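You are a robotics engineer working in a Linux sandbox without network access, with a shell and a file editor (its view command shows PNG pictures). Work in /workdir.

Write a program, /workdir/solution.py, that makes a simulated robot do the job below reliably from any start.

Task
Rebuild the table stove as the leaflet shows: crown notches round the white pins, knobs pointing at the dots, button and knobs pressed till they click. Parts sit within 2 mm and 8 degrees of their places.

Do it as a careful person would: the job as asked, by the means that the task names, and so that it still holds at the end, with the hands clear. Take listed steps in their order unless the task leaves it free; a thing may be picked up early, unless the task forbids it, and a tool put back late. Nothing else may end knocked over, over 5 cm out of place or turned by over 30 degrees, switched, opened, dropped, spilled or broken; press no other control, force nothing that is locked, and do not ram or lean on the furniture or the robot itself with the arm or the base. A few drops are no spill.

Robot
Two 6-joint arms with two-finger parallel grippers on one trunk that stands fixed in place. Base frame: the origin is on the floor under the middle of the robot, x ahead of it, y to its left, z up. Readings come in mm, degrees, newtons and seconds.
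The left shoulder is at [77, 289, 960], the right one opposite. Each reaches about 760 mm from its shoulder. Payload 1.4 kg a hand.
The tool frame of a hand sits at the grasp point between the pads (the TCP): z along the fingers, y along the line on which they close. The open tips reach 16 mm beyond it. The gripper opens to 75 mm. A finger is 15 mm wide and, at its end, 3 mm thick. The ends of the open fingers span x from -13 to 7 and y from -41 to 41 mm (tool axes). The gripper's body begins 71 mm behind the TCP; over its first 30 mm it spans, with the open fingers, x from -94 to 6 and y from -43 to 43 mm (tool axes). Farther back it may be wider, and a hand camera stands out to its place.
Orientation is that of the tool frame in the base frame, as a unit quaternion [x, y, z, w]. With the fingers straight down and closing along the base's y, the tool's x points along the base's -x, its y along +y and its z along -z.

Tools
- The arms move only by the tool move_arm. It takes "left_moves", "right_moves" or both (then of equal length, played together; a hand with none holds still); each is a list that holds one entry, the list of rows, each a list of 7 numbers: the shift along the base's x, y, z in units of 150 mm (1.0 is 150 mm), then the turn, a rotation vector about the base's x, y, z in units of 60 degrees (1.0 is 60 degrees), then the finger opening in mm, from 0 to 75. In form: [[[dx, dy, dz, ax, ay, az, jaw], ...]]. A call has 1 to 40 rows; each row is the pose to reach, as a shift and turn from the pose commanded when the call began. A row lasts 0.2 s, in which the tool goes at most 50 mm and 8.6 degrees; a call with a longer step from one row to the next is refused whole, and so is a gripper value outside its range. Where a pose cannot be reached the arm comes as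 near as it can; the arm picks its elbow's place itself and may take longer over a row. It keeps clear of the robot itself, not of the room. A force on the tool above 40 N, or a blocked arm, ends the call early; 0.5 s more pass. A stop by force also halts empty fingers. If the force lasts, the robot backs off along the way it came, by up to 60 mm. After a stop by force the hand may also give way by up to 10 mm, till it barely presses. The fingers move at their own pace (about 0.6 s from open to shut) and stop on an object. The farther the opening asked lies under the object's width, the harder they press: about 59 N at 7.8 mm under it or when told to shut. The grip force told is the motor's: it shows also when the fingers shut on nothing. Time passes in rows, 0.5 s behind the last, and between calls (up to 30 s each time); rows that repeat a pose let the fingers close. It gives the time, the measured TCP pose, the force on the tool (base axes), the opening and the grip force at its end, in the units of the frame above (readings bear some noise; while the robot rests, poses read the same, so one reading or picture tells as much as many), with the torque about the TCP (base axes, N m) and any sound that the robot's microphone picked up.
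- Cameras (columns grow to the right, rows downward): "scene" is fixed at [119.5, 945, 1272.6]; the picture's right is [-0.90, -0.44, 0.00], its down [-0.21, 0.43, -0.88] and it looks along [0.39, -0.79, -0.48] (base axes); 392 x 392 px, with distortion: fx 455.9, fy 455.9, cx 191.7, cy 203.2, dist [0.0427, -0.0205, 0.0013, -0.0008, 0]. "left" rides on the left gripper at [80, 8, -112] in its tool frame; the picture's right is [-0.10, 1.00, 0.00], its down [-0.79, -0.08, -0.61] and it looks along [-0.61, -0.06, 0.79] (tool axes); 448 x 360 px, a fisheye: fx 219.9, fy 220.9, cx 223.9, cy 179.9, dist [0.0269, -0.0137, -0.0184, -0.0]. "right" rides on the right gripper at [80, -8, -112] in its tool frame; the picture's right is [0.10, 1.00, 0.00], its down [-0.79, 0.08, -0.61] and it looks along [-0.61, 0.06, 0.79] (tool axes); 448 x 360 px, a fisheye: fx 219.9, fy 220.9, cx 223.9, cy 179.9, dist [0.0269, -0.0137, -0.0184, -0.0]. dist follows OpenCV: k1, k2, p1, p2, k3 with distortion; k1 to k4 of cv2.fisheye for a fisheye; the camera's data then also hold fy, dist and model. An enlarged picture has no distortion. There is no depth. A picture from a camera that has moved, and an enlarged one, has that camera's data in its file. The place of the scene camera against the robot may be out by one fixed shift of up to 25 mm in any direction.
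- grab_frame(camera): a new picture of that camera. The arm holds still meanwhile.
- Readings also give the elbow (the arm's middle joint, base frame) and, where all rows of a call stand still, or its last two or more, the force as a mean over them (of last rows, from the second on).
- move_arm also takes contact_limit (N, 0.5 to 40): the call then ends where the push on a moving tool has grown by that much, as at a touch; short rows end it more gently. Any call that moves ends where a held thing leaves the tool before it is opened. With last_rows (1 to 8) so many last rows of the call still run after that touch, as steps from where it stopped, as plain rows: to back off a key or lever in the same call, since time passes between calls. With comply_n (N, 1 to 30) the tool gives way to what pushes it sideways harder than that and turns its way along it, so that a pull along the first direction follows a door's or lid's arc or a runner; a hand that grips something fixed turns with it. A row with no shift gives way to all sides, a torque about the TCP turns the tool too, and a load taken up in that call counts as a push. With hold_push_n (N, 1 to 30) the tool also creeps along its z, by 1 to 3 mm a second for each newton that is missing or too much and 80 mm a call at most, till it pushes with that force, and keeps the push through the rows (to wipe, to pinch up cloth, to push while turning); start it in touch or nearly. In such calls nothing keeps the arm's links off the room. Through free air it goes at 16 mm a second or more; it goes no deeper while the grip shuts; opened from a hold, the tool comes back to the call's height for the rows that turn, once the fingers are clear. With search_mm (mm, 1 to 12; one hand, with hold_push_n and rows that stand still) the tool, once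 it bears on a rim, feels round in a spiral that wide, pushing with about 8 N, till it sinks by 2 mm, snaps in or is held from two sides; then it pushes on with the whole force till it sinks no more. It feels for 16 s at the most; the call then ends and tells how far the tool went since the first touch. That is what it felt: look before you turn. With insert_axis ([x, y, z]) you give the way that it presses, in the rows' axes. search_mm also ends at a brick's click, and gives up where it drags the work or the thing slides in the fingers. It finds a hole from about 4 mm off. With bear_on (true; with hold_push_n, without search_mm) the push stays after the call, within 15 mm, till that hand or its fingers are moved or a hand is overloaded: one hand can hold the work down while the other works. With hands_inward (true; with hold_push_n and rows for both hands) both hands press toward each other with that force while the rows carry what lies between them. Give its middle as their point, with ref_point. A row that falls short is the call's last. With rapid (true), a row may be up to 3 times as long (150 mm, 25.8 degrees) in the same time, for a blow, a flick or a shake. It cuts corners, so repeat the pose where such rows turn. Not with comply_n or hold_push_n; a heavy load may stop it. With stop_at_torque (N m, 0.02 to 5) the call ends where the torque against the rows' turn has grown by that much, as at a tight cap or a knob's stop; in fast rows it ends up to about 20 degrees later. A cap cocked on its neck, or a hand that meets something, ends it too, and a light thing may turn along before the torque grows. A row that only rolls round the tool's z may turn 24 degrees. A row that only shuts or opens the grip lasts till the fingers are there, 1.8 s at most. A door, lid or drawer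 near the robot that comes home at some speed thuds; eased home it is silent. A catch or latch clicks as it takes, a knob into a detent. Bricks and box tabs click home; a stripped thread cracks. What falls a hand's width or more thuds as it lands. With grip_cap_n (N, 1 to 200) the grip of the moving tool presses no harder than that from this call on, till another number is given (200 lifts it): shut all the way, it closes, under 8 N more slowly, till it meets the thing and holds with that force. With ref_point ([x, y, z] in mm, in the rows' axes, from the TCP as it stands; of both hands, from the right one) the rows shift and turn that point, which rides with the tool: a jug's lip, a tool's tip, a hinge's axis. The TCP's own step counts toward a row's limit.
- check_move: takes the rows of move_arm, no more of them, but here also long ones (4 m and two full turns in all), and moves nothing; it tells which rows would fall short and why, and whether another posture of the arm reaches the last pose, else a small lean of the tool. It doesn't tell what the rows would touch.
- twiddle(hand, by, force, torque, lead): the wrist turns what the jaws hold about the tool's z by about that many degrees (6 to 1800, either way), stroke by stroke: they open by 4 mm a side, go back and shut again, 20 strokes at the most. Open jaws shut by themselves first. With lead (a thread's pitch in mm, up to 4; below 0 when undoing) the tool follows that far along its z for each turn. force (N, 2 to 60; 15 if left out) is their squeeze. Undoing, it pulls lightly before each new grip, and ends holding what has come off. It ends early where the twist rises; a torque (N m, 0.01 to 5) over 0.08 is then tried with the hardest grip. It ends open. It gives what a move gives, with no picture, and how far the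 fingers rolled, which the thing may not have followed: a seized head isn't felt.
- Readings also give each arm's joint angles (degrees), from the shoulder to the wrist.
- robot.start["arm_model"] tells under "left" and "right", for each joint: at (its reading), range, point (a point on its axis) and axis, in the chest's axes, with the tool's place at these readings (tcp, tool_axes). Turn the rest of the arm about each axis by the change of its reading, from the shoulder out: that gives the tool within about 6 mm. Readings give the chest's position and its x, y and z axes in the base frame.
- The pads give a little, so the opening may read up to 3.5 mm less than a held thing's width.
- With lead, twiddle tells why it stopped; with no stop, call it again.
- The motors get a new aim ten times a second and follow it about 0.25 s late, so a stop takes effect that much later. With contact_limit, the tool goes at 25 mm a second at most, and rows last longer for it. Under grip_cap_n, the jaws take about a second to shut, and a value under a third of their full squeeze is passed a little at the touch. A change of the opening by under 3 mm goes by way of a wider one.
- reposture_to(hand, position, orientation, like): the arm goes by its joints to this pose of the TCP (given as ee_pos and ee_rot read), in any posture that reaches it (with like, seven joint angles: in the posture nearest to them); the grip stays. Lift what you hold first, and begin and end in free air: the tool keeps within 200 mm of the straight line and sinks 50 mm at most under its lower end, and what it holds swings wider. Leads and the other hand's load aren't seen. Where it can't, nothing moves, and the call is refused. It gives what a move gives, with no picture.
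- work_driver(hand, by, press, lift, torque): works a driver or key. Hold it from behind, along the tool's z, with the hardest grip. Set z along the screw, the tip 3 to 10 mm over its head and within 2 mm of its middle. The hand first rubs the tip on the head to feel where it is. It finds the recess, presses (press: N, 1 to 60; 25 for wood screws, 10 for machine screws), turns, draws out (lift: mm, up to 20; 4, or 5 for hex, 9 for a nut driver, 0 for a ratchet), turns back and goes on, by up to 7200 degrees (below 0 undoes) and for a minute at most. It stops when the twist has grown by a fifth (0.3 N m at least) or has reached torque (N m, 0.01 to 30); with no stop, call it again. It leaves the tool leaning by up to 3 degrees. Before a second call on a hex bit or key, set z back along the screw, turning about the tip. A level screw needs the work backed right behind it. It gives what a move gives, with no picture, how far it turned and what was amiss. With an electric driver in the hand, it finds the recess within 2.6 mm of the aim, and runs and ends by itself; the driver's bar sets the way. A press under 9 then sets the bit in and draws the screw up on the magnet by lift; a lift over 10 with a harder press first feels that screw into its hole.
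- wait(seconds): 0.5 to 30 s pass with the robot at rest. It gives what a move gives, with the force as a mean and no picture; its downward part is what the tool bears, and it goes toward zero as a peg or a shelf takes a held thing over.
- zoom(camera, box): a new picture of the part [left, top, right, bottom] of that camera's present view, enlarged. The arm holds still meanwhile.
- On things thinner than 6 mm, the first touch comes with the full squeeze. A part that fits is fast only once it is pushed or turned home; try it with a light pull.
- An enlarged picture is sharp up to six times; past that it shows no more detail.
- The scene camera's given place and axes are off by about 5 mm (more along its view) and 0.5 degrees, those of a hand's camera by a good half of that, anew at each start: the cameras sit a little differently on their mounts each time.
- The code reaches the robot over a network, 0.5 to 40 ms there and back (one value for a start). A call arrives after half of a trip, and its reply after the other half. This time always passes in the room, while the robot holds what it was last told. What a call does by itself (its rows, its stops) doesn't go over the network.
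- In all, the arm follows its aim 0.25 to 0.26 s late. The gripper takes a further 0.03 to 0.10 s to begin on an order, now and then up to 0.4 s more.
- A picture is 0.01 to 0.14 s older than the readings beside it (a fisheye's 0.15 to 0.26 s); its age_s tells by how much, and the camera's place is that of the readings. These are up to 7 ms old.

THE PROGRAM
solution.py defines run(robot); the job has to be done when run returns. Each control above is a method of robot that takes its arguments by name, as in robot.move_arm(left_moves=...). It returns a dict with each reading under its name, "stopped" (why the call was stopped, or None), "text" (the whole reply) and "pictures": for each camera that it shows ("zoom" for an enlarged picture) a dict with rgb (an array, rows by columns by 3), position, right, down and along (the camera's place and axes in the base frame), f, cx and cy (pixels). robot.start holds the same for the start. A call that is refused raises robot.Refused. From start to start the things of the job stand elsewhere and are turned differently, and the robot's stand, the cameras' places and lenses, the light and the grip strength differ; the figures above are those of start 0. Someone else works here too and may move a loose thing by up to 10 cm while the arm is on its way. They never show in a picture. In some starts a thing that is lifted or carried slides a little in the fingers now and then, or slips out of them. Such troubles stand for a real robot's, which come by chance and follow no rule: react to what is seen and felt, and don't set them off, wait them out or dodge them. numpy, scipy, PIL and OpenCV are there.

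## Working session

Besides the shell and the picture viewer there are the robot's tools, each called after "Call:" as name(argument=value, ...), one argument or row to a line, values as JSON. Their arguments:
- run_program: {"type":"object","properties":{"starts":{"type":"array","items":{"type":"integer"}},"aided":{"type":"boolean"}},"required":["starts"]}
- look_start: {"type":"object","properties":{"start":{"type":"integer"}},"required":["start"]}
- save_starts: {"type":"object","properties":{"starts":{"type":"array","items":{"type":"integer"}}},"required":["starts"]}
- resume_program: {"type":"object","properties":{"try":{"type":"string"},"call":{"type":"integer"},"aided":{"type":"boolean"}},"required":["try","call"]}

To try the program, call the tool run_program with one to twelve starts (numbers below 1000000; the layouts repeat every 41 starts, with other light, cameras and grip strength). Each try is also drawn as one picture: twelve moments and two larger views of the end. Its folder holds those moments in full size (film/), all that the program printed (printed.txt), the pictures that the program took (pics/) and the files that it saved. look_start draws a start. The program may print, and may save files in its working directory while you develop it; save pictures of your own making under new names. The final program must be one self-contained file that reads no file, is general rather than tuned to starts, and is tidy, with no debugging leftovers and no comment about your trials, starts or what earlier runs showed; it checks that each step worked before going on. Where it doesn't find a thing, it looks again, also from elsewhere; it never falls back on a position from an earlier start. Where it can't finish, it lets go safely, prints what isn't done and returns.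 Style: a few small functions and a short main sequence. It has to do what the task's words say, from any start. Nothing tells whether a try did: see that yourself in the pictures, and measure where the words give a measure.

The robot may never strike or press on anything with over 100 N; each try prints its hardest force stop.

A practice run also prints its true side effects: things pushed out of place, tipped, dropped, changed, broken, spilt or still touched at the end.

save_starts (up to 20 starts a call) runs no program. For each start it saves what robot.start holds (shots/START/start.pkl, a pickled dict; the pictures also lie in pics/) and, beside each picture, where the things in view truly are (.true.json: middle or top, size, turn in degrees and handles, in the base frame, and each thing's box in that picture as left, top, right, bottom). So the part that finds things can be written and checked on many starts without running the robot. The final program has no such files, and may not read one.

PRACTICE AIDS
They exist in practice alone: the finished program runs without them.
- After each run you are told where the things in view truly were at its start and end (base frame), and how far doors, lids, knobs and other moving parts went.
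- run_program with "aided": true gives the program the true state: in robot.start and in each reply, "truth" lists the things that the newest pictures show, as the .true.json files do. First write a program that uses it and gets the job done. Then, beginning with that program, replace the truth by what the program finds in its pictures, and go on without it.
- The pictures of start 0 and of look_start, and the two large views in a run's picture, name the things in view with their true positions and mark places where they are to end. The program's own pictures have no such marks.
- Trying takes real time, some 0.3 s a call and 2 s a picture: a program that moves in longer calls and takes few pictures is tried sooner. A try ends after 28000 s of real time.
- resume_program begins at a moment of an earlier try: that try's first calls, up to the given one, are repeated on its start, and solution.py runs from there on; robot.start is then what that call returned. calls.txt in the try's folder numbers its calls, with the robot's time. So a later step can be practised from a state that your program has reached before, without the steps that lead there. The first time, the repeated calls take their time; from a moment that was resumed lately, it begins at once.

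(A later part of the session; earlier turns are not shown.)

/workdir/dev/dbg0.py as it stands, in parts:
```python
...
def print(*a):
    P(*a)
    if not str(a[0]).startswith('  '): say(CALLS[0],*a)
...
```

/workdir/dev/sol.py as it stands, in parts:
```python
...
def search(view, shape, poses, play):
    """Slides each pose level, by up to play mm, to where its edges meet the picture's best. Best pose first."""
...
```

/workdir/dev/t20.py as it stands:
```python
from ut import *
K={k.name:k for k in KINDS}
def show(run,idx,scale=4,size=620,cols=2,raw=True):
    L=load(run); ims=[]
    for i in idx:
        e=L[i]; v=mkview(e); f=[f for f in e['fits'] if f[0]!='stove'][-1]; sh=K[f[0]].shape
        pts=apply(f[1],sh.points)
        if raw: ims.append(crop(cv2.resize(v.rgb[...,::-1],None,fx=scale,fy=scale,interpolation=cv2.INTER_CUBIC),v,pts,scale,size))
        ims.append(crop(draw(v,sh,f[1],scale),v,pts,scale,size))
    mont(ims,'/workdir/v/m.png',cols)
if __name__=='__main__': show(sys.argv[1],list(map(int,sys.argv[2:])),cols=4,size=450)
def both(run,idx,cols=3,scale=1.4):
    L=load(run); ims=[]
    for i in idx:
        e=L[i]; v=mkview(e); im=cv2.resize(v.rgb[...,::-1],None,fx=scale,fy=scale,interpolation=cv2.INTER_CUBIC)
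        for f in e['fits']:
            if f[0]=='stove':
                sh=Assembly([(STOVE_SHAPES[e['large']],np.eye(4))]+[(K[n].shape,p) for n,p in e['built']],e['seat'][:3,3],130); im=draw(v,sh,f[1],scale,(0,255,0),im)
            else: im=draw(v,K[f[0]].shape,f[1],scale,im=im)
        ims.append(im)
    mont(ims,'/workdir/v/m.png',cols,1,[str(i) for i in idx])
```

Call:
run_program(
  starts=[0,1,27,18,9,3],
)

```text
start 0: the program ran to its end; ended at 877 s after 535 calls; force stops 0; side effects: none; picture: runs/018_start0/film.png
truly, at the start (base frame, mm): table stove middle [561.0, 148.0, 784.0], turned -90.0 degrees; large burner crown middle [660.0, -123.0, 761.0], turned 60.0 degrees; large flame ring middle [397.0, -249.0, 750.0], turned -180.0 degrees; large stove cap middle [578.0, -338.0, 746.0], turned 42.0 degrees; stove pan support middle [670.0, 468.0, 771.0], turned -28.0 degrees; small burner crown middle [660.0, -270.0, 761.0], turned -160.0 degrees; small flame ring middle [411.0, -311.0, 750.0], turned -135.0 degrees; small stove cap middle [747.0, -171.0, 746.0], turned 129.0 degrees; stove pan support middle [459.0, 513.0, 771.0], turned 162.0 degrees; stove knob middle [489.0, -94.0, 758.0], turned 75.0 degrees; stove knob middle [375.0, -112.0, 750.0], turned 27.0 degrees; spark button middle [504.0, -220.0, 756.0], turned -169.0 degrees; burner board middle [560.0, -195.0, 747.0], turned -90.0 degrees
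truly, at the end (base frame, mm): table stove middle [561.0, 148.0, 784.0], turned -90.0 degrees; large burner crown middle [579.0, 236.0, 817.0], turned -90.0 degrees; large flame ring middle [579.0, 235.0, 830.0], turned -10.0 degrees; large stove cap middle [578.0, -338.0, 746.0], turned 42.0 degrees; stove pan support middle [670.0, 468.0, 771.0], turned -28.0 degrees; small burner crown middle [579.0, 60.0, 817.0], turned -90.0 degrees; small flame ring middle [579.0, 60.0, 830.0], turned -4.0 degrees; small stove cap middle [815.0, -169.0, 746.0], turned 133.0 degrees; stove pan support middle [459.0, 513.0, 771.0], turned 162.0 degrees; stove knob middle [489.0, -94.0, 758.0], turned 75.0 degrees; stove knob middle [375.0, -112.0, 750.0], turned 27.0 degrees; spark button middle [504.0, -220.0, 756.0], turned -169.0 degrees; support board middle [544.0, 430.0, 744.0], turned -90.0 degrees
291 Trying again: the small crown doesn't go in
498 Trying again: the fingers missed the small cap
506 Trying again: no grip was found for the small cap
508 Trying again: no grip was found for the small cap
510 Trying again: no grip was found for the small cap
512 Trying again: no grip was found for the small cap
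514 Trying again: no grip was found for the small cap
516 Trying again: no grip was found for the small cap
518 Trying again: no grip was found for the small cap
520 Trying again: no grip was found for the small cap
522 Trying again: no grip was found for the small cap
524 Trying again: no grip was found for the small cap
526 Trying again: no grip was found for the small cap
528 Trying again: no grip was found for the small cap
530 Trying again: no grip was found for the small cap
532 Trying again: no grip was found for the small cap
534 Trying again: no grip was found for the small cap
535 Not done: small cap, large cap, pan support, pan support, knob, button, knob
535 END calls 535 pics 121 real 1284 cpu 139

start 1: the program ran to its end; ended at 1001 s after 605 calls; force stops 0; side effects: none; picture: runs/018_start1/film.png
truly, at the start (base frame, mm): table stove middle [436.0, 181.0, 784.0], turned -89.0 degrees; large burner crown middle [496.0, -59.0, 761.0], turned 26.0 degrees; large flame ring middle [439.0, -185.0, 753.0], turned -71.0 degrees; large stove cap middle [333.0, -170.0, 754.0], turned 45.0 degrees; stove pan support middle [542.0, 552.0, 771.0], turned -137.0 degrees; small burner crown middle [539.0, -289.0, 753.0], turned -58.0 degrees; small flame ring middle [460.0, -283.0, 745.0], turned 173.0 degrees; small stove cap middle [364.0, -314.0, 746.0], turned -167.0 degrees; stove pan support middle [333.0, 571.0, 771.0], turned 108.0 degrees; stove knob middle [341.0, -70.0, 758.0], turned -73.0 degrees; stove knob middle [268.0, -159.0, 758.0], turned 90.0 degrees; spark button middle [387.0, -274.0, 749.0], turned -8.0 degrees; burner board middle [410.0, -145.0, 747.0], turned -90.0 degrees; stove leaflet middle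 [687.0, 167.0, 873.0], turned -90.0 degrees; support board middle [424.0, 478.0, 744.0], turned -90.0 degrees
truly, at the end (base frame, mm): table stove middle [436.0, 181.0, 784.0], turned -89.0 degrees; large burner crown middle [451.0, 270.0, 817.0], turned -88.0 degrees; large flame ring middle [451.0, 270.0, 830.0], turned 11.0 degrees; large stove cap middle [451.0, 270.0, 836.0], turned 137.0 degrees; stove pan support middle [452.0, 270.0, 829.0], turned -179.0 degrees; small burner crown middle [455.0, 94.0, 817.0], turned -88.0 degrees; small flame ring middle [455.0, 94.0, 830.0], turned -162.0 degrees; small stove cap middle [455.0, 95.0, 836.0], turned -135.0 degrees; stove pan support middle [456.0, 93.0, 829.0], turned 1.0 degrees; stove knob middle [341.0, 91.0, 813.0], turned -89.0 degrees; stove knob middle [337.0, 267.0, 813.0], turned -89.0 degrees; spark button middle [339.0, 179.0, 811.0], turned 97.0 degrees; support board middle [424.0, 478.0, 744.0], turned -90.0 degrees; burner board middle [410.0, -145.0, 747.0], turned -90.0 degrees
569 Trying again: the fingers missed the knob
605 The stove is rebuilt.
605 END calls 605 pics 145 real 1592 cpu 142

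start 27: the program ran to its end; ended at 1089 s after 633 calls; force stops 5, the hardest at 47 N; side effects: none; picture: runs/018_start27/film.png
truly, at the start (base frame, mm): table stove middle [429.0, 181.0, 784.0], turned -88.0 degrees; large burner crown middle [567.0, -80.0, 753.0], turned -99.0 degrees; large flame ring middle [452.0, -85.0, 753.0], turned 64.0 degrees; large stove cap middle [379.0, -147.0, 754.0], turned -106.0 degrees; stove pan support middle [595.0, 546.0, 771.0], turned 84.0 degrees; small burner crown middle [494.0, -327.0, 753.0], turned -102.0 degrees; small flame ring middle [284.0, -263.0, 751.0], turned -37.0 degrees; small stove cap middle [255.0, -156.0, 747.0], turned -63.0 degrees; stove pan support middle [290.0, 512.0, 771.0], turned 99.0 degrees; stove knob middle [390.0, -13.0, 754.0], turned -87.0 degrees; stove knob middle [336.0, -209.0, 758.0], turned 90.0 degrees; spark button middle [338.0, -326.0, 748.0], turned -41.0 degrees; burner board middle [410.0, -145.0, 747.0], turned -90.0 degrees
truly, at the end (base frame, mm): table stove middle [429.0, 181.0, 784.0], turned -88.0 degrees; large burner crown middle [444.0, 270.0, 817.0], turned -88.0 degrees; large flame ring middle [444.0, 270.0, 830.0], turned 106.0 degrees; large stove cap middle [444.0, 270.0, 836.0], turned -94.0 degrees; stove pan support middle [445.0, 269.0, 829.0], turned 2.0 degrees; small burner crown middle [450.0, 94.0, 817.0], turned -88.0 degrees; small flame ring middle [450.0, 94.0, 830.0], turned 92.0 degrees; small stove cap middle [450.0, 94.0, 836.0], turned -41.0 degrees; stove pan support middle [450.0, 93.0, 829.0], turned 92.0 degrees; stove knob middle [330.0, 266.0, 813.0], turned -90.0 degrees; stove knob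 middle [335.0, 90.0, 813.0], turned -88.0 degrees; spark button middle [332.0, 178.0, 811.0], turned -120.0 degrees; support board middle [426.0, 500.0, 744.0], turned -85.0 degrees; burner board middle [410.0, -142.0, 747.0], turned -90.0 degrees
260 Trying again: the fingers missed the small cap
274 Trying again: the fingers missed the small cap
487 Trying again: the fingers missed the knob
508 Trying again: the fingers missed the knob
529 Trying again: the fingers missed the knob
546 Trying again: the fingers missed the knob
633 The stove is rebuilt.
633 END calls 633 pics 181 real 1793 cpu 190

start 18: the program ran to its end; ended at 1034 s after 592 calls; force stops 0; side effects: none; picture: runs/018_start18/film.png
truly, at the start (base frame, mm): table stove middle [522.0, 185.0, 784.0], turned 91.0 degrees; large burner crown middle [579.0, -88.0, 761.0], turned 110.0 degrees; large flame ring middle [390.0, -276.0, 749.0], turned -177.0 degrees; large stove cap middle [477.0, -73.0, 754.0], turned -120.0 degrees; stove pan support middle [604.0, 568.0, 771.0], turned 132.0 degrees; small burner crown middle [614.0, -320.0, 753.0], turned -111.0 degrees; small flame ring middle [583.0, -184.0, 753.0], turned 19.0 degrees; small stove cap middle [709.0, -77.0, 746.0], turned 143.0 degrees; stove pan support middle [398.0, 566.0, 771.0], turned 8.0 degrees; stove knob middle [391.0, -53.0, 758.0], turned -16.0 degrees; stove knob middle [324.0, -216.0, 750.0], turned -167.0 degrees; spark button middle [554.0, -286.0, 748.0], turned -67.0 degrees; burner board middle [510.0, -145.0, 747.0], turned -90.0 degrees
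truly, at the end (base frame, mm): table stove middle [522.0, 185.0, 784.0], turned 91.0 degrees; large burner crown middle [506.0, 97.0, 817.0], turned 90.0 degrees; large flame ring middle [506.0, 97.0, 830.0], turned 72.0 degrees; large stove cap middle [506.0, 97.0, 836.0], turned -170.0 degrees; stove pan support middle [504.0, 272.0, 829.0], turned 91.0 degrees; small burner crown middle [503.0, 273.0, 817.0], turned 90.0 degrees; small flame ring middle [504.0, 274.0, 830.0], turned -77.0 degrees; small stove cap middle [504.0, 274.0, 836.0], turned 174.0 degrees; stove pan support middle [505.0, 97.0, 829.0], turned -89.0 degrees; stove knob middle [618.0, 274.0, 813.0], turned 91.0 degrees; stove knob middle [620.0, 98.0, 813.0], turned 95.0 degrees; spark button middle [619.0, 186.0, 811.0], turned 143.0 degrees; support board middle [491.0, 492.0, 744.0], turned -90.0 degrees; burner board middle [510.0, -145.0, 747.0], turned -90.0 degrees
184 Trying again: the large flame ring is not where it lay
482 Trying again: no grip was found for the button
592 The stove is rebuilt.
592 END calls 592 pics 152 real 1624 cpu 170

start 9: the program ran to its end; ended at 1026 s after 606 calls; force stops 0; side effects: none; picture: runs/018_start9/film.png
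truly, at the start (base frame, mm): table stove middle [559.0, 128.0, 784.0], turned -90.0 degrees; large burner crown middle [632.0, -103.0, 761.0], turned 77.0 degrees; large flame ring middle [379.0, -135.0, 753.0], turned 140.0 degrees; large stove cap middle [546.0, -283.0, 754.0], turned 5.0 degrees; stove pan support middle [577.0, 486.0, 771.0], turned 98.0 degrees; small burner crown middle [621.0, -374.0, 753.0], turned 117.0 degrees; small flame ring middle [339.0, -284.0, 745.0], turned 174.0 degrees; small stove cap middle [573.0, -189.0, 754.0], turned -22.0 degrees; stove pan support middle [369.0, 424.0, 775.0], turned 39.0 degrees; stove knob middle [449.0, -149.0, 758.0], turned 30.0 degrees; stove knob middle [484.0, -246.0, 758.0], turned 105.0 degrees; spark button middle [412.0, -333.0, 748.0], turned -64.0 degrees; burner board middle [510.0, -195.0, 747.0], turned -90.0 degrees
truly, at the end (base frame, mm): table stove middle [559.0, 128.0, 784.0], turned -90.0 degrees; large burner crown middle [577.0, 216.0, 817.0], turned -92.0 degrees; large flame ring middle [577.0, 217.0, 830.0], turned 177.0 degrees; large stove cap middle [578.0, 217.0, 836.0], turned 35.0 degrees; stove pan support middle [578.0, 40.0, 829.0], turned 0.0 degrees; small burner crown middle [578.0, 40.0, 817.0], turned -92.0 degrees; small flame ring middle [579.0, 40.0, 830.0], turned 36.0 degrees; small stove cap middle [579.0, 40.0, 836.0], turned -42.0 degrees; stove pan support middle [578.0, 216.0, 829.0], turned 0.0 degrees; stove knob middle [463.0, 40.0, 813.0], turned -90.0 degrees; stove knob middle [462.0, 216.0, 813.0], turned -90.0 degrees; spark button middle [462.0, 128.0, 811.0], turned 166.0 degrees; support board middle [501.0, 432.0, 744.0], turned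 -86.0 degrees; burner board middle [510.0, -195.0, 747.0], turned -90.0 degrees
233 Trying again: the small flame ring is not where it lay
606 The stove is rebuilt.
606 END calls 606 pics 155 real 1576 cpu 142

start 3: the program ran to its end; ended at 1189 s after 689 calls; force stops 0; side effects: none; picture: runs/018_start3/film.png
truly, at the start (base frame, mm): table stove middle [429.0, 86.0, 784.0], turned -86.0 degrees; large burner crown middle [570.0, -165.0, 756.0], turned 127.0 degrees; large flame ring middle [340.0, -437.0, 745.0], turned -139.0 degrees; large stove cap middle [400.0, -277.0, 754.0], turned -164.0 degrees; stove pan support middle [502.0, 471.0, 771.0], turned -100.0 degrees; small burner crown middle [463.0, -411.0, 753.0], turned 140.0 degrees; small flame ring middle [496.0, -248.0, 753.0], turned 60.0 degrees; small stove cap middle [236.0, -74.0, 746.0], turned 168.0 degrees; stove pan support middle [274.0, 474.0, 771.0], turned 100.0 degrees; stove knob middle [245.0, -167.0, 750.0], turned 145.0 degrees; stove knob middle [224.0, -255.0, 750.0], turned -161.0 degrees; spark button middle [316.0, -353.0, 756.0], turned 171.0 degrees; burner board middle [410.0, -245.0, 747.0], turned -90.0 degrees; support board middle [403.0, 392.0, 744.0], turned -94.0 degrees
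truly, at the end (base frame, mm): table stove middle [429.0, 86.0, 784.0], turned -86.0 degrees; large burner crown middle [441.0, 174.0, 817.0], turned -86.0 degrees; large flame ring middle [441.0, 174.0, 830.0], turned -36.0 degrees; large stove cap middle [440.0, 175.0, 836.0], turned 80.0 degrees; stove pan support middle [453.0, -1.0, 829.0], turned -86.0 degrees; small burner crown middle [453.0, -1.0, 817.0], turned -87.0 degrees; small flame ring middle [453.0, -1.0, 830.0], turned 104.0 degrees; small stove cap middle [454.0, -1.0, 836.0], turned -179.0 degrees; stove pan support middle [442.0, 175.0, 829.0], turned 4.0 degrees; stove knob middle [326.0, 167.0, 813.0], turned -86.0 degrees; stove knob middle [338.0, -8.0, 813.0], turned -86.0 degrees; spark button middle [332.0, 80.0, 811.0], turned -141.0 degrees; support board middle [403.0, 392.0, 744.0], turned -94.0 degrees; burner board middle [410.0, -245.0, 747.0], turned -90.0 degrees
300 Trying again: the fingers missed the small cap
408 Trying again: the part slipped out of the fingers
588 Trying again: the button doesn't sit right
634 Trying again: the fingers missed the knob
689 The stove is rebuilt.
689 END calls 689 pics 191 real 1762 cpu 180
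```

```bash
cd /workdir; awk '$1>=255 && $1<=295' runs/018_start0/all.txt | cut -c1-200; echo ...; awk '$1>=480 && $1<=506' runs/018_start0/all.txt | cut -c1-200
```

```text
 280  504   insert False calls 69 [ 1.2  0.1 17.6] F [ 6.4  3.6 -0.7]
 282  505   v57 measure_held 0.86 [ 0.1 -0.1 16.8  0.2  0.2 -0.1]
 285  512   v58 measure_held 0.86 [ 0.   0.  -0.1 -0.1 -0.1  0. ]
 291  521 Trying again: the small crown doesn't go in
 293  524 v59 [ 661. -270.  748.] small crown 0.81 [ 662. -270.  745.] tilt 1
 293  524 LEG seat small crown right cost 9.6 tilt 45 [ 662. -270.  745.] -> [580.  59. 804.]
 295  529   v61 measure_loose 0.84 [ 0.3 -0.2 -0.6 -0.3  0.4 -0.1]
...
 481  790   v108 misplacement 0.70 [-0.9 -0.4  0.  -1.   1.4  1. ]
 482  790   v109 stove 0.83 [-0.   0.1 -0.3 -0.5 -0.4 -0.5]
 482  790   seated? large flame ring [0.02 0.   0.2  0.06 0.42]
 482  790 LEG seat small cap right cost 19.9 tilt 50 [ 749. -173.  737.] -> [580.  59. 831.]
 485  800   v111 measure_loose 0.67 [ 0.2 -0.2  0.  -1.   3.1  0.2]
 489  804   v112 measure_loose 0.55 [ 0.2 -0.6  0.  -0.6 -0.8  1.9]
 495  812   lower short -0.7 [-0.1  0.5] F [ 2.9  0.  -1. ]
 496  813   gap 0.0 off [ 0.1  0.   0.1  0.1 -0.4  0.6]
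 498  816 Trying again: the fingers missed the small cap
 500  820 v113 [ 747. -171.  740.] nothing
 504  828 scan 2 views ['small cap']
 506  831 v117 [ 798. -168.  740.] small cap 0.79 [ 815. -170.  736.] tilt 1
 506  831 Trying again: no grip was found for the small cap
```

```bash
cd /workdir; for a in "1 555 580" "27 245 290" "27 475 590" ; do set -- $a; echo "== $1"; awk -v a=$2 -v b=$3 '$1>=a && $1<=b' runs/018_start$1/all.txt | cut -c1-190; done
```

```text
== 1
 557  932   v149 misplacement 0.70 [ 0.2  0.6  0.  -1.7  0.8  0. ]
 558  932   v150 stove 0.69 [ 0.1  0.3 -0.2 -3.5 -0.3 -1.6]
 558  932   seated? button [0.1  0.   0.08 0.11 0.42]
 558  932 LEG seat knob left cost 0.8 tilt 5 [ 267. -159.  749.] -> [334. 268. 803.]
 561  941   v152 measure_loose 0.83 [ 0.9  0.1 -0.4 -2.1  3.7  5.5]
 563  943   v153 measure_loose 0.87 [-0.  -0.   0.1 -0.4 -0.5 -0.1]
 567  948   move l {'contact_limit': 16} [17.97  0.25] z 798.0 F [ 0.5 -2.2 -0.4] left hand out of reach, approached as far as the arm can: row 1 (row 1: the arm would meet the robot's body;
 567  948   lower short 19.5 [-0.4  0.6] F [ 0.5 -2.2 -0.4]
 567  948   gap 37.8 off [ -0.   -0.2  -0.1  -0.4   0.3 -19.6]
 569  950 Trying again: the fingers missed the knob
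 571  953 v154 [ 269. -162.  748.] knob 0.83 [ 272. -162.  754.] tilt 1
 571  953 LEG seat knob left cost 1.1 tilt 15 [ 272. -162.  754.] -> [334. 268. 803.]
 573  957   v156 measure_loose 0.82 [0.2 0.  0.1 2.5 1.1 0.7]
 577  961   v157 measure_loose 0.76 [-0.   0.1  0.2 -0.5 -0.5  0.2]
== 27
 245  483   v88 stove 0.86 [ 0.5  0.3 -0.1 -0.8 -0.   0.1]
 245  483   seated? large flame ring [0.04 0.   0.22 0.03 0.43]
 245  483 LEG seat small cap left cost 1.5 tilt 25 [ 251. -153.  741.] -> [448.  97. 831.]
 248  491   v90 measure_loose 0.88 [-0.5  0.2 -0.   0.9 -5.   7.8]
 248  491 LEG seat small cap left cost 1.5 tilt 25 [ 251. -158.  749.] -> [448.  97. 831.]
 250  493   v92 measure_loose 0.88 [0.1 0.2 0.  0.7 0.3 0.4]
 253  496   v93 measure_loose 0.87 [-0.  -0.1 -0.   1.7  0.7 -0.9]
 258  503   lower short 4.1 [-1.2 -0.9] F [-1.6  0.8  5.1]
 258  503   gap 51.7 off [ 0.7 -0.7  0.2  1.4  1.1 -4.2]
 260  506 Trying again: the fingers missed the small cap
 262  509 v94 [ 254. -157.  740.] small cap 0.79 [ 254. -158.  749.] tilt 3
 262  509 LEG seat small cap left cost 1.6 tilt 10 [ 254. -158.  749.] -> [448.  97. 831.]
 264  515   v96 measure_loose 0.80 [-0.2 -1.8 -0.  -1.8 -2.   0.1]
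 265  516   move l {} [12.39  0.89] z 803.4 F [ 0.1 -0.3  0.1] left hand out of reach, approached as far as the arm can: row 3 (row 3: the arm would meet the robot's body; short by 11.0 mm a
 266  517   move l {} [11.46  0.88] z 803.3 F [0.2 0.2 0.8] left hand out of reach, approached as far as the arm can: row 1 (row 1: the arm would meet the robot's body; short by 11.0 mm and 
 267  518   move l {} [11.46  0.88] z 803.3 F [0.  0.7 0.5] left hand out of reach, approached as far as the arm can: row 1 (row 1: the arm would meet the robot's body; short by 12.0 mm and 
 268  518   v97 measure_loose 0.83 [-0.1 -0.3 -0.  -0.6 -0.1  0.6]
 269  519   move l {} [14.17  1.15] z 803.3 F [0.7 0.2 0.2] left hand out of reach, approached as far as the arm can: row 1 (row 1: the arm would meet the robot's body; short by 7.0 mm and 1
 270  519   move l {} [13.87  1.21] z 803.2 F [ 1.5 -0.6 -0.6] left hand out of reach, approached as far as the arm can: row 1 (row 1: the arm would meet the robot's body; short by 7.0 mm an
 271  520   move l {} [13.88  1.21] z 803.2 F [ 0.6 -0.9  0.7] left hand out of reach, approached as far as the arm can: row 1 (row 1: the arm would meet the robot's body; short by 6.0 mm an
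 272  521   move l {'contact_limit': 16} [34.53  1.22] z 803.2 F [-0.1 -0.7 -0.1] left hand out of reach, approached as far as the arm can: row 1 (row 1: the arm would meet the robot's body;
 272  521   lower short 34.5 [1.  2.1] F [-0.1 -0.7 -0.1]
 272  521   gap 51.8 off [ -0.1  -1.2   0.1  -2.7  -1.7 -34.4]
 274  524 Trying again: the fingers missed the small cap
 278  533 v98 [ 251. -160.  740.] small cap 0.80 [ 251. -153.  740.] tilt 1
 278  533 LEG seat small cap left cost 1.6 tilt 10 [ 251. -153.  740.] -> [448.  97. 831.]
 281  543   v100 measure_loose 0.80 [-1.3 -3.4 -0.   3.6 -6.   9. ]
 281  543 LEG seat small cap left cost 1.7 tilt 10 [ 254. -159.  749.] -> [448.  97. 831.]
 283  545   v102 measure_loose 0.78 [ 0.  -0.  -0.  -0.4 -0.6  1.1]
 287  549   v103 measure_loose 0.80 [ 0.  -0.2  0.   1.5  0.6 -0.5]
== 27
 475  814   press True calls 2 [ 0.9 -2.8  0.1] F [-1.1 -2.1  0.3]
 478  818   v159 misplacement 0.73 [-0.9  0.8 -0.  -1.8  1.   0.6]
 479  818   v160 stove 0.58 [ 0.1 -0.5  0.1 -0.3  0.3  1. ]
 479  818   seated? button [0.16 0.   0.07 0.08 0.41]
 479  818 LEG turn knob right cost 31.9 tilt 120 [391. -20. 750.] -> [ 303. -190.  765.]
 481  827   v162 measure_loose 0.68 [ 0.1 -0.6  0.   1.7 -3.4  0. ]
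 482  831   move r {} [23.36  3.75] z 810.5 F [0.7 1.  5.6] stops so far: 1, the hardest at 41 N | stopped in row 5 (right hand): the force on the tool passed its limit at 41 N (the readings
 483  831   v163 measure_loose 0.67 [ 0.4 -0.   0.  -1.1 -1.5  1.6]
 484  833   move r {} [25.06  3.44] z 810.4 F [ 1.4 -1.2  7.3] stops so far: 2, the hardest at 47 N | stopped in row 4 (right hand): the force on the tool passed its limit at 47 N (the readi
 485  834   move r {'contact_limit': 16} [46.12  3.91] z 810.9 F [-0.1 -2.2  3.7] stops so far: 2, the hardest at 47 N | stopped in row 3 (right hand): the force on the tool changed by as mu
 485  834   lower short 46.3 [-3.9 -1.3] F [-0.1 -2.2  3.7]
 485  834   gap 37.5 off [ -0.4  -3.3  -2.1 -40.9  20.7  -3.8]
 487  838 Trying again: the fingers missed the knob
 489  841 v164 [386.  -8. 740.] nothing
 494  855 scan 2 views ['knob']
 496  858 v168 [388. -10. 740.] knob 0.69 [391. -23. 756.] tilt 89
 496  858 LEG turn knob left cost 24.7 tilt 110 [391. -23. 756.] -> [323. 310. 819.]
 498  868   v170 measure_loose 0.46 [-1.   0.4  0.   2.2 -1.6 -0.8]
 501  871   v171 measure_loose 0.50 [ 0.5 -0.9 -0.  -0.3  0.8  0.2]
 506  879   lower short 3.1 [ 0.2 -0.5] F [-3.4 -0.8  6.5]
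 506  879   gap 38.2 off [ 0.7 -0.1 -0.1 -2.  -2.3  0.4]
 508  882 Trying again: the fingers missed the knob
 510  886 v172 [389. -13. 740.] nothing
 518  900 scan 3 views ['knob']
 520  903 v177 [390. -20. 740.] knob 0.69 [390. -19. 750.] tilt 88
 520  903 LEG turn knob right cost 36.1 tilt 125 [390. -19. 750.] -> [ 303. -190.  765.]
 522  910   v179 measure_loose 0.74 [ 0.3  0.4 -0.   0.9 -3.4  0.3]
 523  912   move r {} [21.36  3.05] z 806.4 F [  5.7 -12.1  28.6] stops so far: 2, the hardest at 47 N
 524  913   move r {} [49.59  7.14] z 814.3 F [ 3.3 -5.3 13. ] stops so far: 3, the hardest at 47 N | stopped in row 3 (right hand): the force on the tool passed its limit at 47 N (the readi
 525  913   v180 measure_loose 0.70 [ 0.2  0.3 -0.  -1.5 -1.   0.9]
 526  914   move r {} [33.15  4.4 ] z 814.2 F [ 1.  -6.7 14. ] stops so far: 4, the hardest at 47 N | stopped in row 5 (right hand): the force on the tool passed its limit at 44 N (the readi
 527  916   move r {'contact_limit': 16} [54.89  5.2 ] z 815.3 F [ 2.7 -2.9  7.8] stops so far: 4, the hardest at 47 N | stopped in row 5 (right hand): the force on the tool changed by as mu
 527  916   lower short 49.6 [23.8  1.5] F [ 2.7 -2.9  7.8]
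 527  916   gap 37.7 off [  0.6  -4.8   1.9 -52.9 -10.6  -8.2]
 529  920 Trying again: the fingers missed the knob
 531  922 v181 [385.  -7. 740.] knob 0.68 [387. -19. 754.] tilt 88
 531  922 LEG turn knob right cost 35.1 tilt 115 [387. -19. 754.] -> [ 306. -129.  765.]
 533  932   move r {} [11.75  2.58] z 822.4 F [-4.3 -1.4 -0.7] stops so far: 5, the hardest at 47 N | stopped in row 13 (right hand): the force on the tool passed its limit at 40 N (the read
 535  934   v183 measure_loose 0.75 [ 0.8 -0.2 -0.  -1.  -1.8 -2.2]
 539  938   v184 measure_loose 0.66 [-0.   0.1  0.   0.7 -0.   0.9]
 544  945   lower short 3.5 [0.4 1.2] F [ 0.4 -2.8  4.1]
 544  945   gap 37.7 off [ 0.8 -0.1 -0.4 -1.9 -2.9 -1.5]
 546  949 Trying again: the fingers missed the knob
 548  953 v185 [386.  -9. 740.] knob 0.67 [389. -18. 749.] tilt 87
 548  953 LEG turn knob left cost 37.0 tilt 95 [389. -18. 749.] -> [329. 434. 765.]
 551  964   v187 measure_loose 0.71 [-0.6 -1.9 -0.   7.4 -1.3 -4. ]
 555  968   v188 measure_loose 0.67 [-0.1 -0.1  0.   0.2 -0.9 -0.8]
 560  976   lower short 0.1 [-0.3  0.3] F [-0.3  0.6  0.2]
 562  978   gap 27.8 off [ 0.1 -0.1  0.  -0.   0.3 -0.4]
 564  983   v189 measure_held 0.57 [ 0.4 -0.3  0.   0.2 -0.2  2.7]
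 572  996 v190 [320. 440. 748.] nothing
 576 1001 scan 2 views ['knob']
 578 1004 v194 [328. 434. 748.] knob 0.53 [328. 428. 766.] tilt 88
 578 1004 LEG turn knob left cost 14.3 tilt 55 [328. 428. 766.] -> [320. 301. 804.]
 580 1009   v196 measure_loose 0.84 [ -0.2  -2.4 -19.5   4.2   2.2   0.8]
 580 1009 LEG turn knob left cost 14.3 tilt 55 [330. 431. 763.] -> [320. 301. 804.]
 582 1012   v198 measure_loose 0.84 [ 0.  -0.1  0.1 -0.1  0.1  0.1]
 586 1016   v199 measure_loose 0.83 [-0.   0.3  0.  -1.5  0.2 -0.4]
 590 1022   lower short -0.3 [0.1 0. ] F [-0.8 -0.8 -0.3]
```

```bash
cd /workdir; for a in "0 195 256" "18 470 500" "3 285 302" "3 400 425" "3 572 640" ; do set -- $a; echo "== $1"; awk -v a=$2 -v b=$3 '$1>=a && $1<=b' runs/018_start$1/all.txt | cut -c1-170; done; grep -h "meet the robot" runs/018*/all.txt | head -2 | cut -c60-400
```

```text
== 0
 200  405   insert False calls 70 [-1.8  1.4 15.8] F [-0.2 -0.9 -1.3]
 202  406   v53 measure_held 0.78 [ 0.1 -0.   0.   0.2  0.2 -0.1]
 203  406   v54 stove 0.75 [-0.1  0.2  0.1 -0.4 -0.3 -1.3]
 207  410   v55 measure_held 0.77 [ 0.   0.   0.  -0.2 -0.2  0.1]
 208  410   v56 stove 0.74 [-0.   0.1  0.2 -1.5  1.3 -0.3]
== 18
 471  852   v148 measure_held 0.69 [-0.  -0.1  0.4  0.  -0.   0. ]
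 472  852   v149 stove 0.52 [ 0.   0.4  0.1  0.2  1.9 -0.3]
 476  860   insert True calls 1 [-0.7  0.6  0.9] F [-1.1  0.7 -0.7]
 477  861   move l {} [6.   0.32] z 826.2 F [-0.2  1.6  9.8] heard: snap
 478  862   press True calls 2 [-1.3 -0.1 -0.6] F [-0.1  1.9  4.6]
 481  865   v150 misplacement 0.77 [ 0.2  0.   4.6 -1.1 -0.9  0.9]
 482  865   v151 stove 0.51 [ 0.4  0.6 -0.1  0.   1.4 -0. ]
 482  865   seated? knob [0.09 0.78 0.08 0.09 0.39]
 482  865 Trying again: no grip was found for the button
 485  880 v153 [ 555. -289.  740.] button 0.79 [ 553. -288.  738.] tilt 1
 485  880 LEG stop button right cost 7.1 tilt 5 [ 553. -288.  738.] -> [ 380. -100.  748.]
 487  887   v155 measure_loose 0.74 [ 0.   0.3  0.  -1.7 -0.7 -1.4]
 491  892   v156 measure_loose 0.81 [-0.2 -0.1 -0.  -0.2  0.9  0.5]
 498  901   lower short -1.0 [-0.6 -0.5] F [-0.6 -0.3 -0.5]
 500  904   gap 17.0 off [-0.1  0.2  0.3 -0.4  0.1 -0.7]
== 3
 286  567   v91 misplacement 0.79 [ 0.2  0.  -0.  -1.9  0.7  0.4]
 287  567   v92 stove 0.79 [-0.1  0.1 -0.2 -1.2  0.8  0.1]
 287  567   seated? large flame ring [0.02 0.   0.37 0.04 0.37]
 287  567 LEG seat small cap left cost 1.7 tilt 15 [236. -73. 741.] -> [456.  -1. 831.]
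 289  571   v94 measure_loose 0.92 [-1.   0.8  0.   2.4 -6.6  2.9]
 293  575   v95 measure_loose 0.91 [-0.   0.  -0.   0.1  0.1  0.6]
 297  580   move l {'contact_limit': 16} [15.39  0.46] z 778.2 F [-0.1 -0.2  0.3] left hand out of reach, approached as far as the arm can: row 3 (row 3: the arm would me
 298  580   move l {'contact_limit': 16} [14.66  0.07] z 778.1 F [0.4 0.  0.6] left hand out of reach, approached as far as the arm can: row 1 (row 1: the arm would meet 
 298  580   lower short 14.6 [-0.9  0.9] F [0.4 0.  0.6]
 298  580   gap 52.0 off [ -0.    0.    0.1   1.   -0.7 -14.6]
 300  584 Trying again: the fingers missed the small cap
== 3
 403  738   lower short -0.0 [ 0.6 -0.2] F [-0.9 -0.2 -1.1]
 405  741   gap 5.5 off [ 0.2  0.1  0.1 -0.3  1.4 -0.9]
 406  743   move raised the part slipped out of the fingers z 916.5 gap 0.0 stopped in row 8 (left hand): the held thing left the tool; the commanded pose is now the meas
 408  746 Trying again: the part slipped out of the fingers
 410  750 v124 [548. 272. 740.] nothing
 416  758 scan 3 views ['pan support']
== 3
 572 1018   v184 measure_held 0.74 [ 0.4 -0.2  0.   1.8 -0.1 -0.7]
 573 1018   v185 stove 0.69 [ 0.5  0.   0.1 -0.1  2.4  0.3]
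 577 1023   v186 measure_held 0.66 [ 0.1 -0.1  0.   0.   0.   0. ]
 578 1023   v187 stove 0.72 [ 0.5  0.   0.3 -0.9  3.3  0.2]
 582 1029   insert True calls 1 [1.2 0.2 3.4] F [-0.2 -1.   0.3]
 583 1031   move r {} [3.84 0.27] z 824.7 F [1.9 0.8 7. ] heard: snap
 584 1032   press True calls 2 [1.3 0.5 0.3] F [0.7 1.3 0.5]
 587 1035   v188 misplacement 0.65 [-1.4  1.  -0.  -1.4 -0.3 -0.4]
 588 1035   v189 stove 0.24 [ 1.  -0.3  0.6 -4.3  0.1  0.4]
 588 1035   seated? button [0.26 0.   1.78 0.05 0.46]
 588 1035 Trying again: the button doesn't sit right
 590 1039 v190 [335.  82. 802.] button 0.69 [335.  79. 803.] tilt 1
 590 1039 LEG seat button left cost 0.1 tilt 5 [335.  79. 803.] -> [335.  78. 803.]
 594 1051   v192 measure_loose 0.65 [ 0.2 -0.6  0.  -1.4 -1.8  0.5]
 597 1054   v193 measure_loose 0.68 [-0.   0.1 -0.  -0.7 -0.3  0.2]
 602 1061   lower short -0.3 [-0.1 -0. ] F [0.2 0.9 0.3]
 604 1064   move l {} [1.4  0.19] z 878.8 F [ 0.2 -0.6 -1.4] heard: pop
 604 1064   gap 16.8 off [-0.1 -0.1  0.1 -0.3  0.1  0.6]
 606 1065   v194 measure_held 0.74 [ 1.  -1.1 -0.   0.4  1.7 -0.8]
 607 1065   v195 stove 0.54 [-0.7  0.3 -0.1 -0.4 -0.6 -0.7]
 611 1070   v196 measure_held 0.68 [0.3 0.  0.  0.  0.1 0.1]
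 612 1070   v197 stove 0.55 [-0.2  0.9 -0.2 -1.3 -1.3  1. ]
 616 1077   insert True calls 1 [0.2 1.7 1.7] F [-1.1  0.9  1.2]
 617 1079   move l {} [4.33 0.48] z 823.4 F [ 0.  -1.4  6.7] heard: snap
 618 1080   press True calls 2 [-0.   1.9 -2. ] F [-0.7  1.8 -3.7]
 621 1083   v198 misplacement 0.62 [-0.3 -0.4  0.  -0.6 -2.   1. ]
 622 1083   v199 stove 0.53 [-0.6  0.6 -0.3 -1.4 -1.5 -0.4]
 622 1083   seated? button [0.07 0.   0.21 0.04 0.48]
 622 1083 LEG seat knob left cost 2.3 tilt 20 [ 246. -167.  741.] -> [328. 166. 803.]
 624 1087   v201 measure_loose 0.70 [ 0.4 -1.2  0.3  3.4  4.4  4. ]
 628 1092   v202 measure_loose 0.73 [ 0.1 -0.  -0.9  1.1  0.2  0.4]
 631 1096   move l {'contact_limit': 16} [6.68 0.55] z 775.8 F [-0.6  1.6 -0.3] left hand out of reach, approached as far as the arm can: row 6 (row 6: the arm would meet
 632 1097   move l {'contact_limit': 16} [6.   0.49] z 775.8 F [-1.2  2.4  1.3] left hand out of reach, approached as far as the arm can: row 2 (row 2: the arm would meet
 632 1097   lower short 5.8 [-0.6  1.3] F [-1.2  2.4  1.3]
 632 1097   gap 37.5 off [ 0.4 -0.2  0.1  0.7  1.5 -5.8]
 634 1100 Trying again: the fingers missed the knob
 638 1110 v203 [ 247. -173.  740.] knob 0.79 [ 245. -167.  741.] tilt 0
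 638 1110 LEG stop knob right cost 3.5 tilt 10 [ 245. -167.  741.] -> [340.  40. 802.]
 640 1116   v205 measure_loose 0.72 [-0.  -0.2 -0.1 -1.   0.1 -0.6]
8.0 F [ 0.5 -2.2 -0.4] left hand out of reach, approached as far as the arm can: row 1 (row 1: the arm would meet the robot's body; short by 3.0 mm and 0.0 degrees)
.1] left hand out of reach, approached as far as the arm can: row 3 (row 3: the arm would meet the robot's body; short by 11.0 mm and 1.0 degrees)
```

```bash
cd /workdir; grep -h "seated?" runs/018*/all.txt | python -c "
import sys,re,numpy as np,collections
d=collections.defaultdict(list)
for l in sys.stdin:
    m=re.search(r'seated\? (.*) \[(.*)\]',l); d[m[1].split()[-1]].append(list(map(float,m[2].split())))
for k,v in d.items(): print(k,len(v),np.median(v,0).round(2),np.max(v,0))
"; grep -h "insert " runs/018*/all.txt | awk '{print $4,$6}' | sort | uniq -c; grep -c "out of reach" runs/018*/all.txt; grep -h "left the tool\|raised" runs/018*/all.txt | cut -c1-200
```

```text
crown 12 [0.03 0.04 0.16 0.02 0.36] [0.05 0.08 0.25 0.07 0.4 ]
ring 12 [0.03 0.   0.21 0.04 0.4 ] [0.1  0.   0.37 0.16 0.45]
cap 10 [0.05 0.   0.36 0.16 0.35] [0.19 0.   0.56 0.37 0.45]
support 10 [0.03 0.02 0.22 0.14 0.49] [0.07 0.11 0.32 0.22 0.54]
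knob 10 [0.04 0.03 0.1  0.09 0.38] [0.12 0.78 0.18 0.18 0.39]
button 6 [0.14 0.   0.08 0.1  0.44] [0.26 0.   1.78 0.3  0.48]
      1 False 69
      1 False 70
     54 True 1
      1 True 15
      1 True 16
      1 True 20
      3 True 6
      1 True 62
runs/018_start0/all.txt:0
runs/018_start1/all.txt:1
runs/018_start18/all.txt:0
runs/018_start27/all.txt:7
runs/018_start3/all.txt:4
runs/018_start9/all.txt:0
 406  743   move raised the part slipped out of the fingers z 916.5 gap 0.0 stopped in row 8 (left hand): the held thing left the tool; the commanded pose is now the measured one
```

```bash
cd /workdir; grep -n -B9 "insert False\|insert True calls [1-9][0-9]\|insert True calls 6" runs/018*/all.txt | grep "LEG\|insert\|gap" | cut -c10-170; awk '$1>=108 && $1<=200' runs/018_start0/all.txt | cut -c1-170; grep -h "^.* v[0-9]* \[" runs/018_start18/all.txt | grep button;  awk '$1>=455 && $1<=472' runs/018_start18/all.txt | cut -c1-170
```

```text
start0/all.txt-18- 114  300   gap 46.2 off [-0.2 -0.1  0.1 -0.9 -0.  -0.5]
start0/all.txt:25: 200  405   insert False calls 70 [-1.8  1.4 15.8] F [-0.2 -0.9 -1.3]
start0/all.txt:30: 280  504   insert False calls 69 [ 1.2  0.1 17.6] F [ 6.4  3.6 -0.7]
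start1/all.txt-48- 193  422 LEG seat small flame ring right cost 3.2 tilt 30 [ 459. -284.  737.] -> [455.  96. 825.]
start1/all.txt-52- 208  445   gap 30.9 off [-0.7 -0.   0.1 -1.5 -1.6 -0.9]
start1/all.txt:57: 281  537   insert True calls 62 [-0.2 -3.   1.1] F [-1.1 -0.9  2.9]
start1/all.txt-138- 467  796 LEG seat knob left cost 0.2 tilt 5 [338. -70. 748.] -> [340.  92. 803.]
start1/all.txt-142- 479  815   gap 28.5 off [-0.1  0.1  0.2  0.8  0.2  1.3]
start1/all.txt:147: 496  834   insert True calls 6 [1.3 1.1 3.2] F [ 0.  -0.3  0.4]
start18/all.txt-198- 542  964 LEG seat knob left cost 3.4 tilt 30 [391. -50. 748.] -> [623. 275. 803.]
start18/all.txt-202- 554  982   gap 28.6 off [ 0.2 -0.1  0.2  0.1  0.3 -0.6]
start18/all.txt:207: 585 1023   insert True calls 20 [-1.8 -0.2  5.7] F [0.2 0.8 0.4]
start3/all.txt-49- 199  444 LEG seat small flame ring right cost 1.1 tilt 15 [ 497. -250.  747.] -> [456.  -1. 825.]
start3/all.txt-53- 212  466   gap 31.6 off [-0.  -0.2 -0.   0.7 -0.7  0.5]
start3/all.txt:58: 229  486   insert True calls 6 [ 2.7 -2.3 -0.6] F [1.3 1.1 3.2]
start3/all.txt-94- 306  597 LEG seat small cap left cost 2.2 tilt 15 [237. -74. 740.] -> [456.  -1. 831.]
start3/all.txt-98- 319  620   gap 40.3 off [-0.   0.   0.1  0.6  0.5 -0.7]
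start3/all.txt:103: 335  638   insert True calls 6 [ 1.6  1.1 -1.1] F [ 1.8 -1.   4.7]
start9/all.txt-96- 297  564 LEG seat small cap right cost 8.3 tilt 45 [ 575. -191.  746.] -> [580.  39. 831.]
start9/all.txt-100- 312  588   gap 40.6 off [ 0.1 -0.2  0.3  0.4  0.3  0.7]
start9/all.txt:105: 338  620   insert True calls 15 [-0.5  1.   0.8] F [-1.3 -0.2  4.8]
start9/all.txt-156- 451  780 LEG seat knob right cost 1.5 tilt 15 [ 450. -150.  747.] -> [465.  39. 803.]
start9/all.txt-160- 464  802   gap 28.5 off [ 0.1 -0.  -0.   0.1 -0.2 -0.1]
start9/all.txt:165: 492  842   insert True calls 16 [-1.3  0.7  6.3] F [-1.3  1.6  5.3]
 112  296   lower short 0.6 [ 0.2 -0.5] F [-2.2 -0.6  0.3]
 114  300   gap 46.2 off [-0.2 -0.1  0.1 -0.9 -0.  -0.5]
 116  304   v47 measure_held 0.82 [ 0.  -0.  -0.   1.5 -0.6 -0. ]
 117  304   v48 stove 0.75 [-0.1  0.2 -0.1  0.2 -1.4 -1.1]
 121  308   v49 measure_held 0.76 [ -0.    0.  -17.4  -0.   -0.   -0. ]
 122  308   v50 stove 0.73 [-0.1  0.2 -0.  -0.1 -1.  -0.6]
 126  312   v51 measure_held 0.77 [ 0.   0.   0.  -0.1 -0.   0. ]
 127  312   v52 stove 0.74 [-0.   0.  -0.1  0.7 -1.1 -0.2]
 200  405   insert False calls 70 [-1.8  1.4 15.8] F [-0.2 -0.9 -1.3]
  82  235 v35 [ 556. -284.  740.] button 0.68 [ 554. -289.  731.] tilt 2
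 485  880 v153 [ 555. -289.  740.] button 0.79 [ 553. -288.  738.] tilt 1
 455  833   v144 measure_loose 0.80 [ 0.4  0.  -0.3 -4.  -3.   4.8]
 459  837   v145 measure_loose 0.80 [ 0.  -0.   0.6 -0.6 -0.3  0.4]
 463  843   lower short 0.4 [ 0.  -0.1] F [-0.4  1.9  0.3]
 465  845   gap 27.7 off [-0.1 -0.1  0.   0.5 -0.  -0.8]
 467  848   v146 measure_held 0.72 [ 0.3 -0.1 -4.1 -0.6 -0.9 -0.5]
 468  848   v147 stove 0.52 [ 0.1  0.3  0.1 -0.3  0.7 -0.7]
 471  852   v148 measure_held 0.69 [-0.  -0.1  0.4  0.  -0.   0. ]
 472  852   v149 stove 0.52 [ 0.   0.4  0.1  0.2  1.9 -0.3]
```

```bash
cd /workdir/dev; python -c "
from t20 import *
both('018_start0',[51,52,54,56,111,112],3,1.3)"
```

```text
(no output)
```

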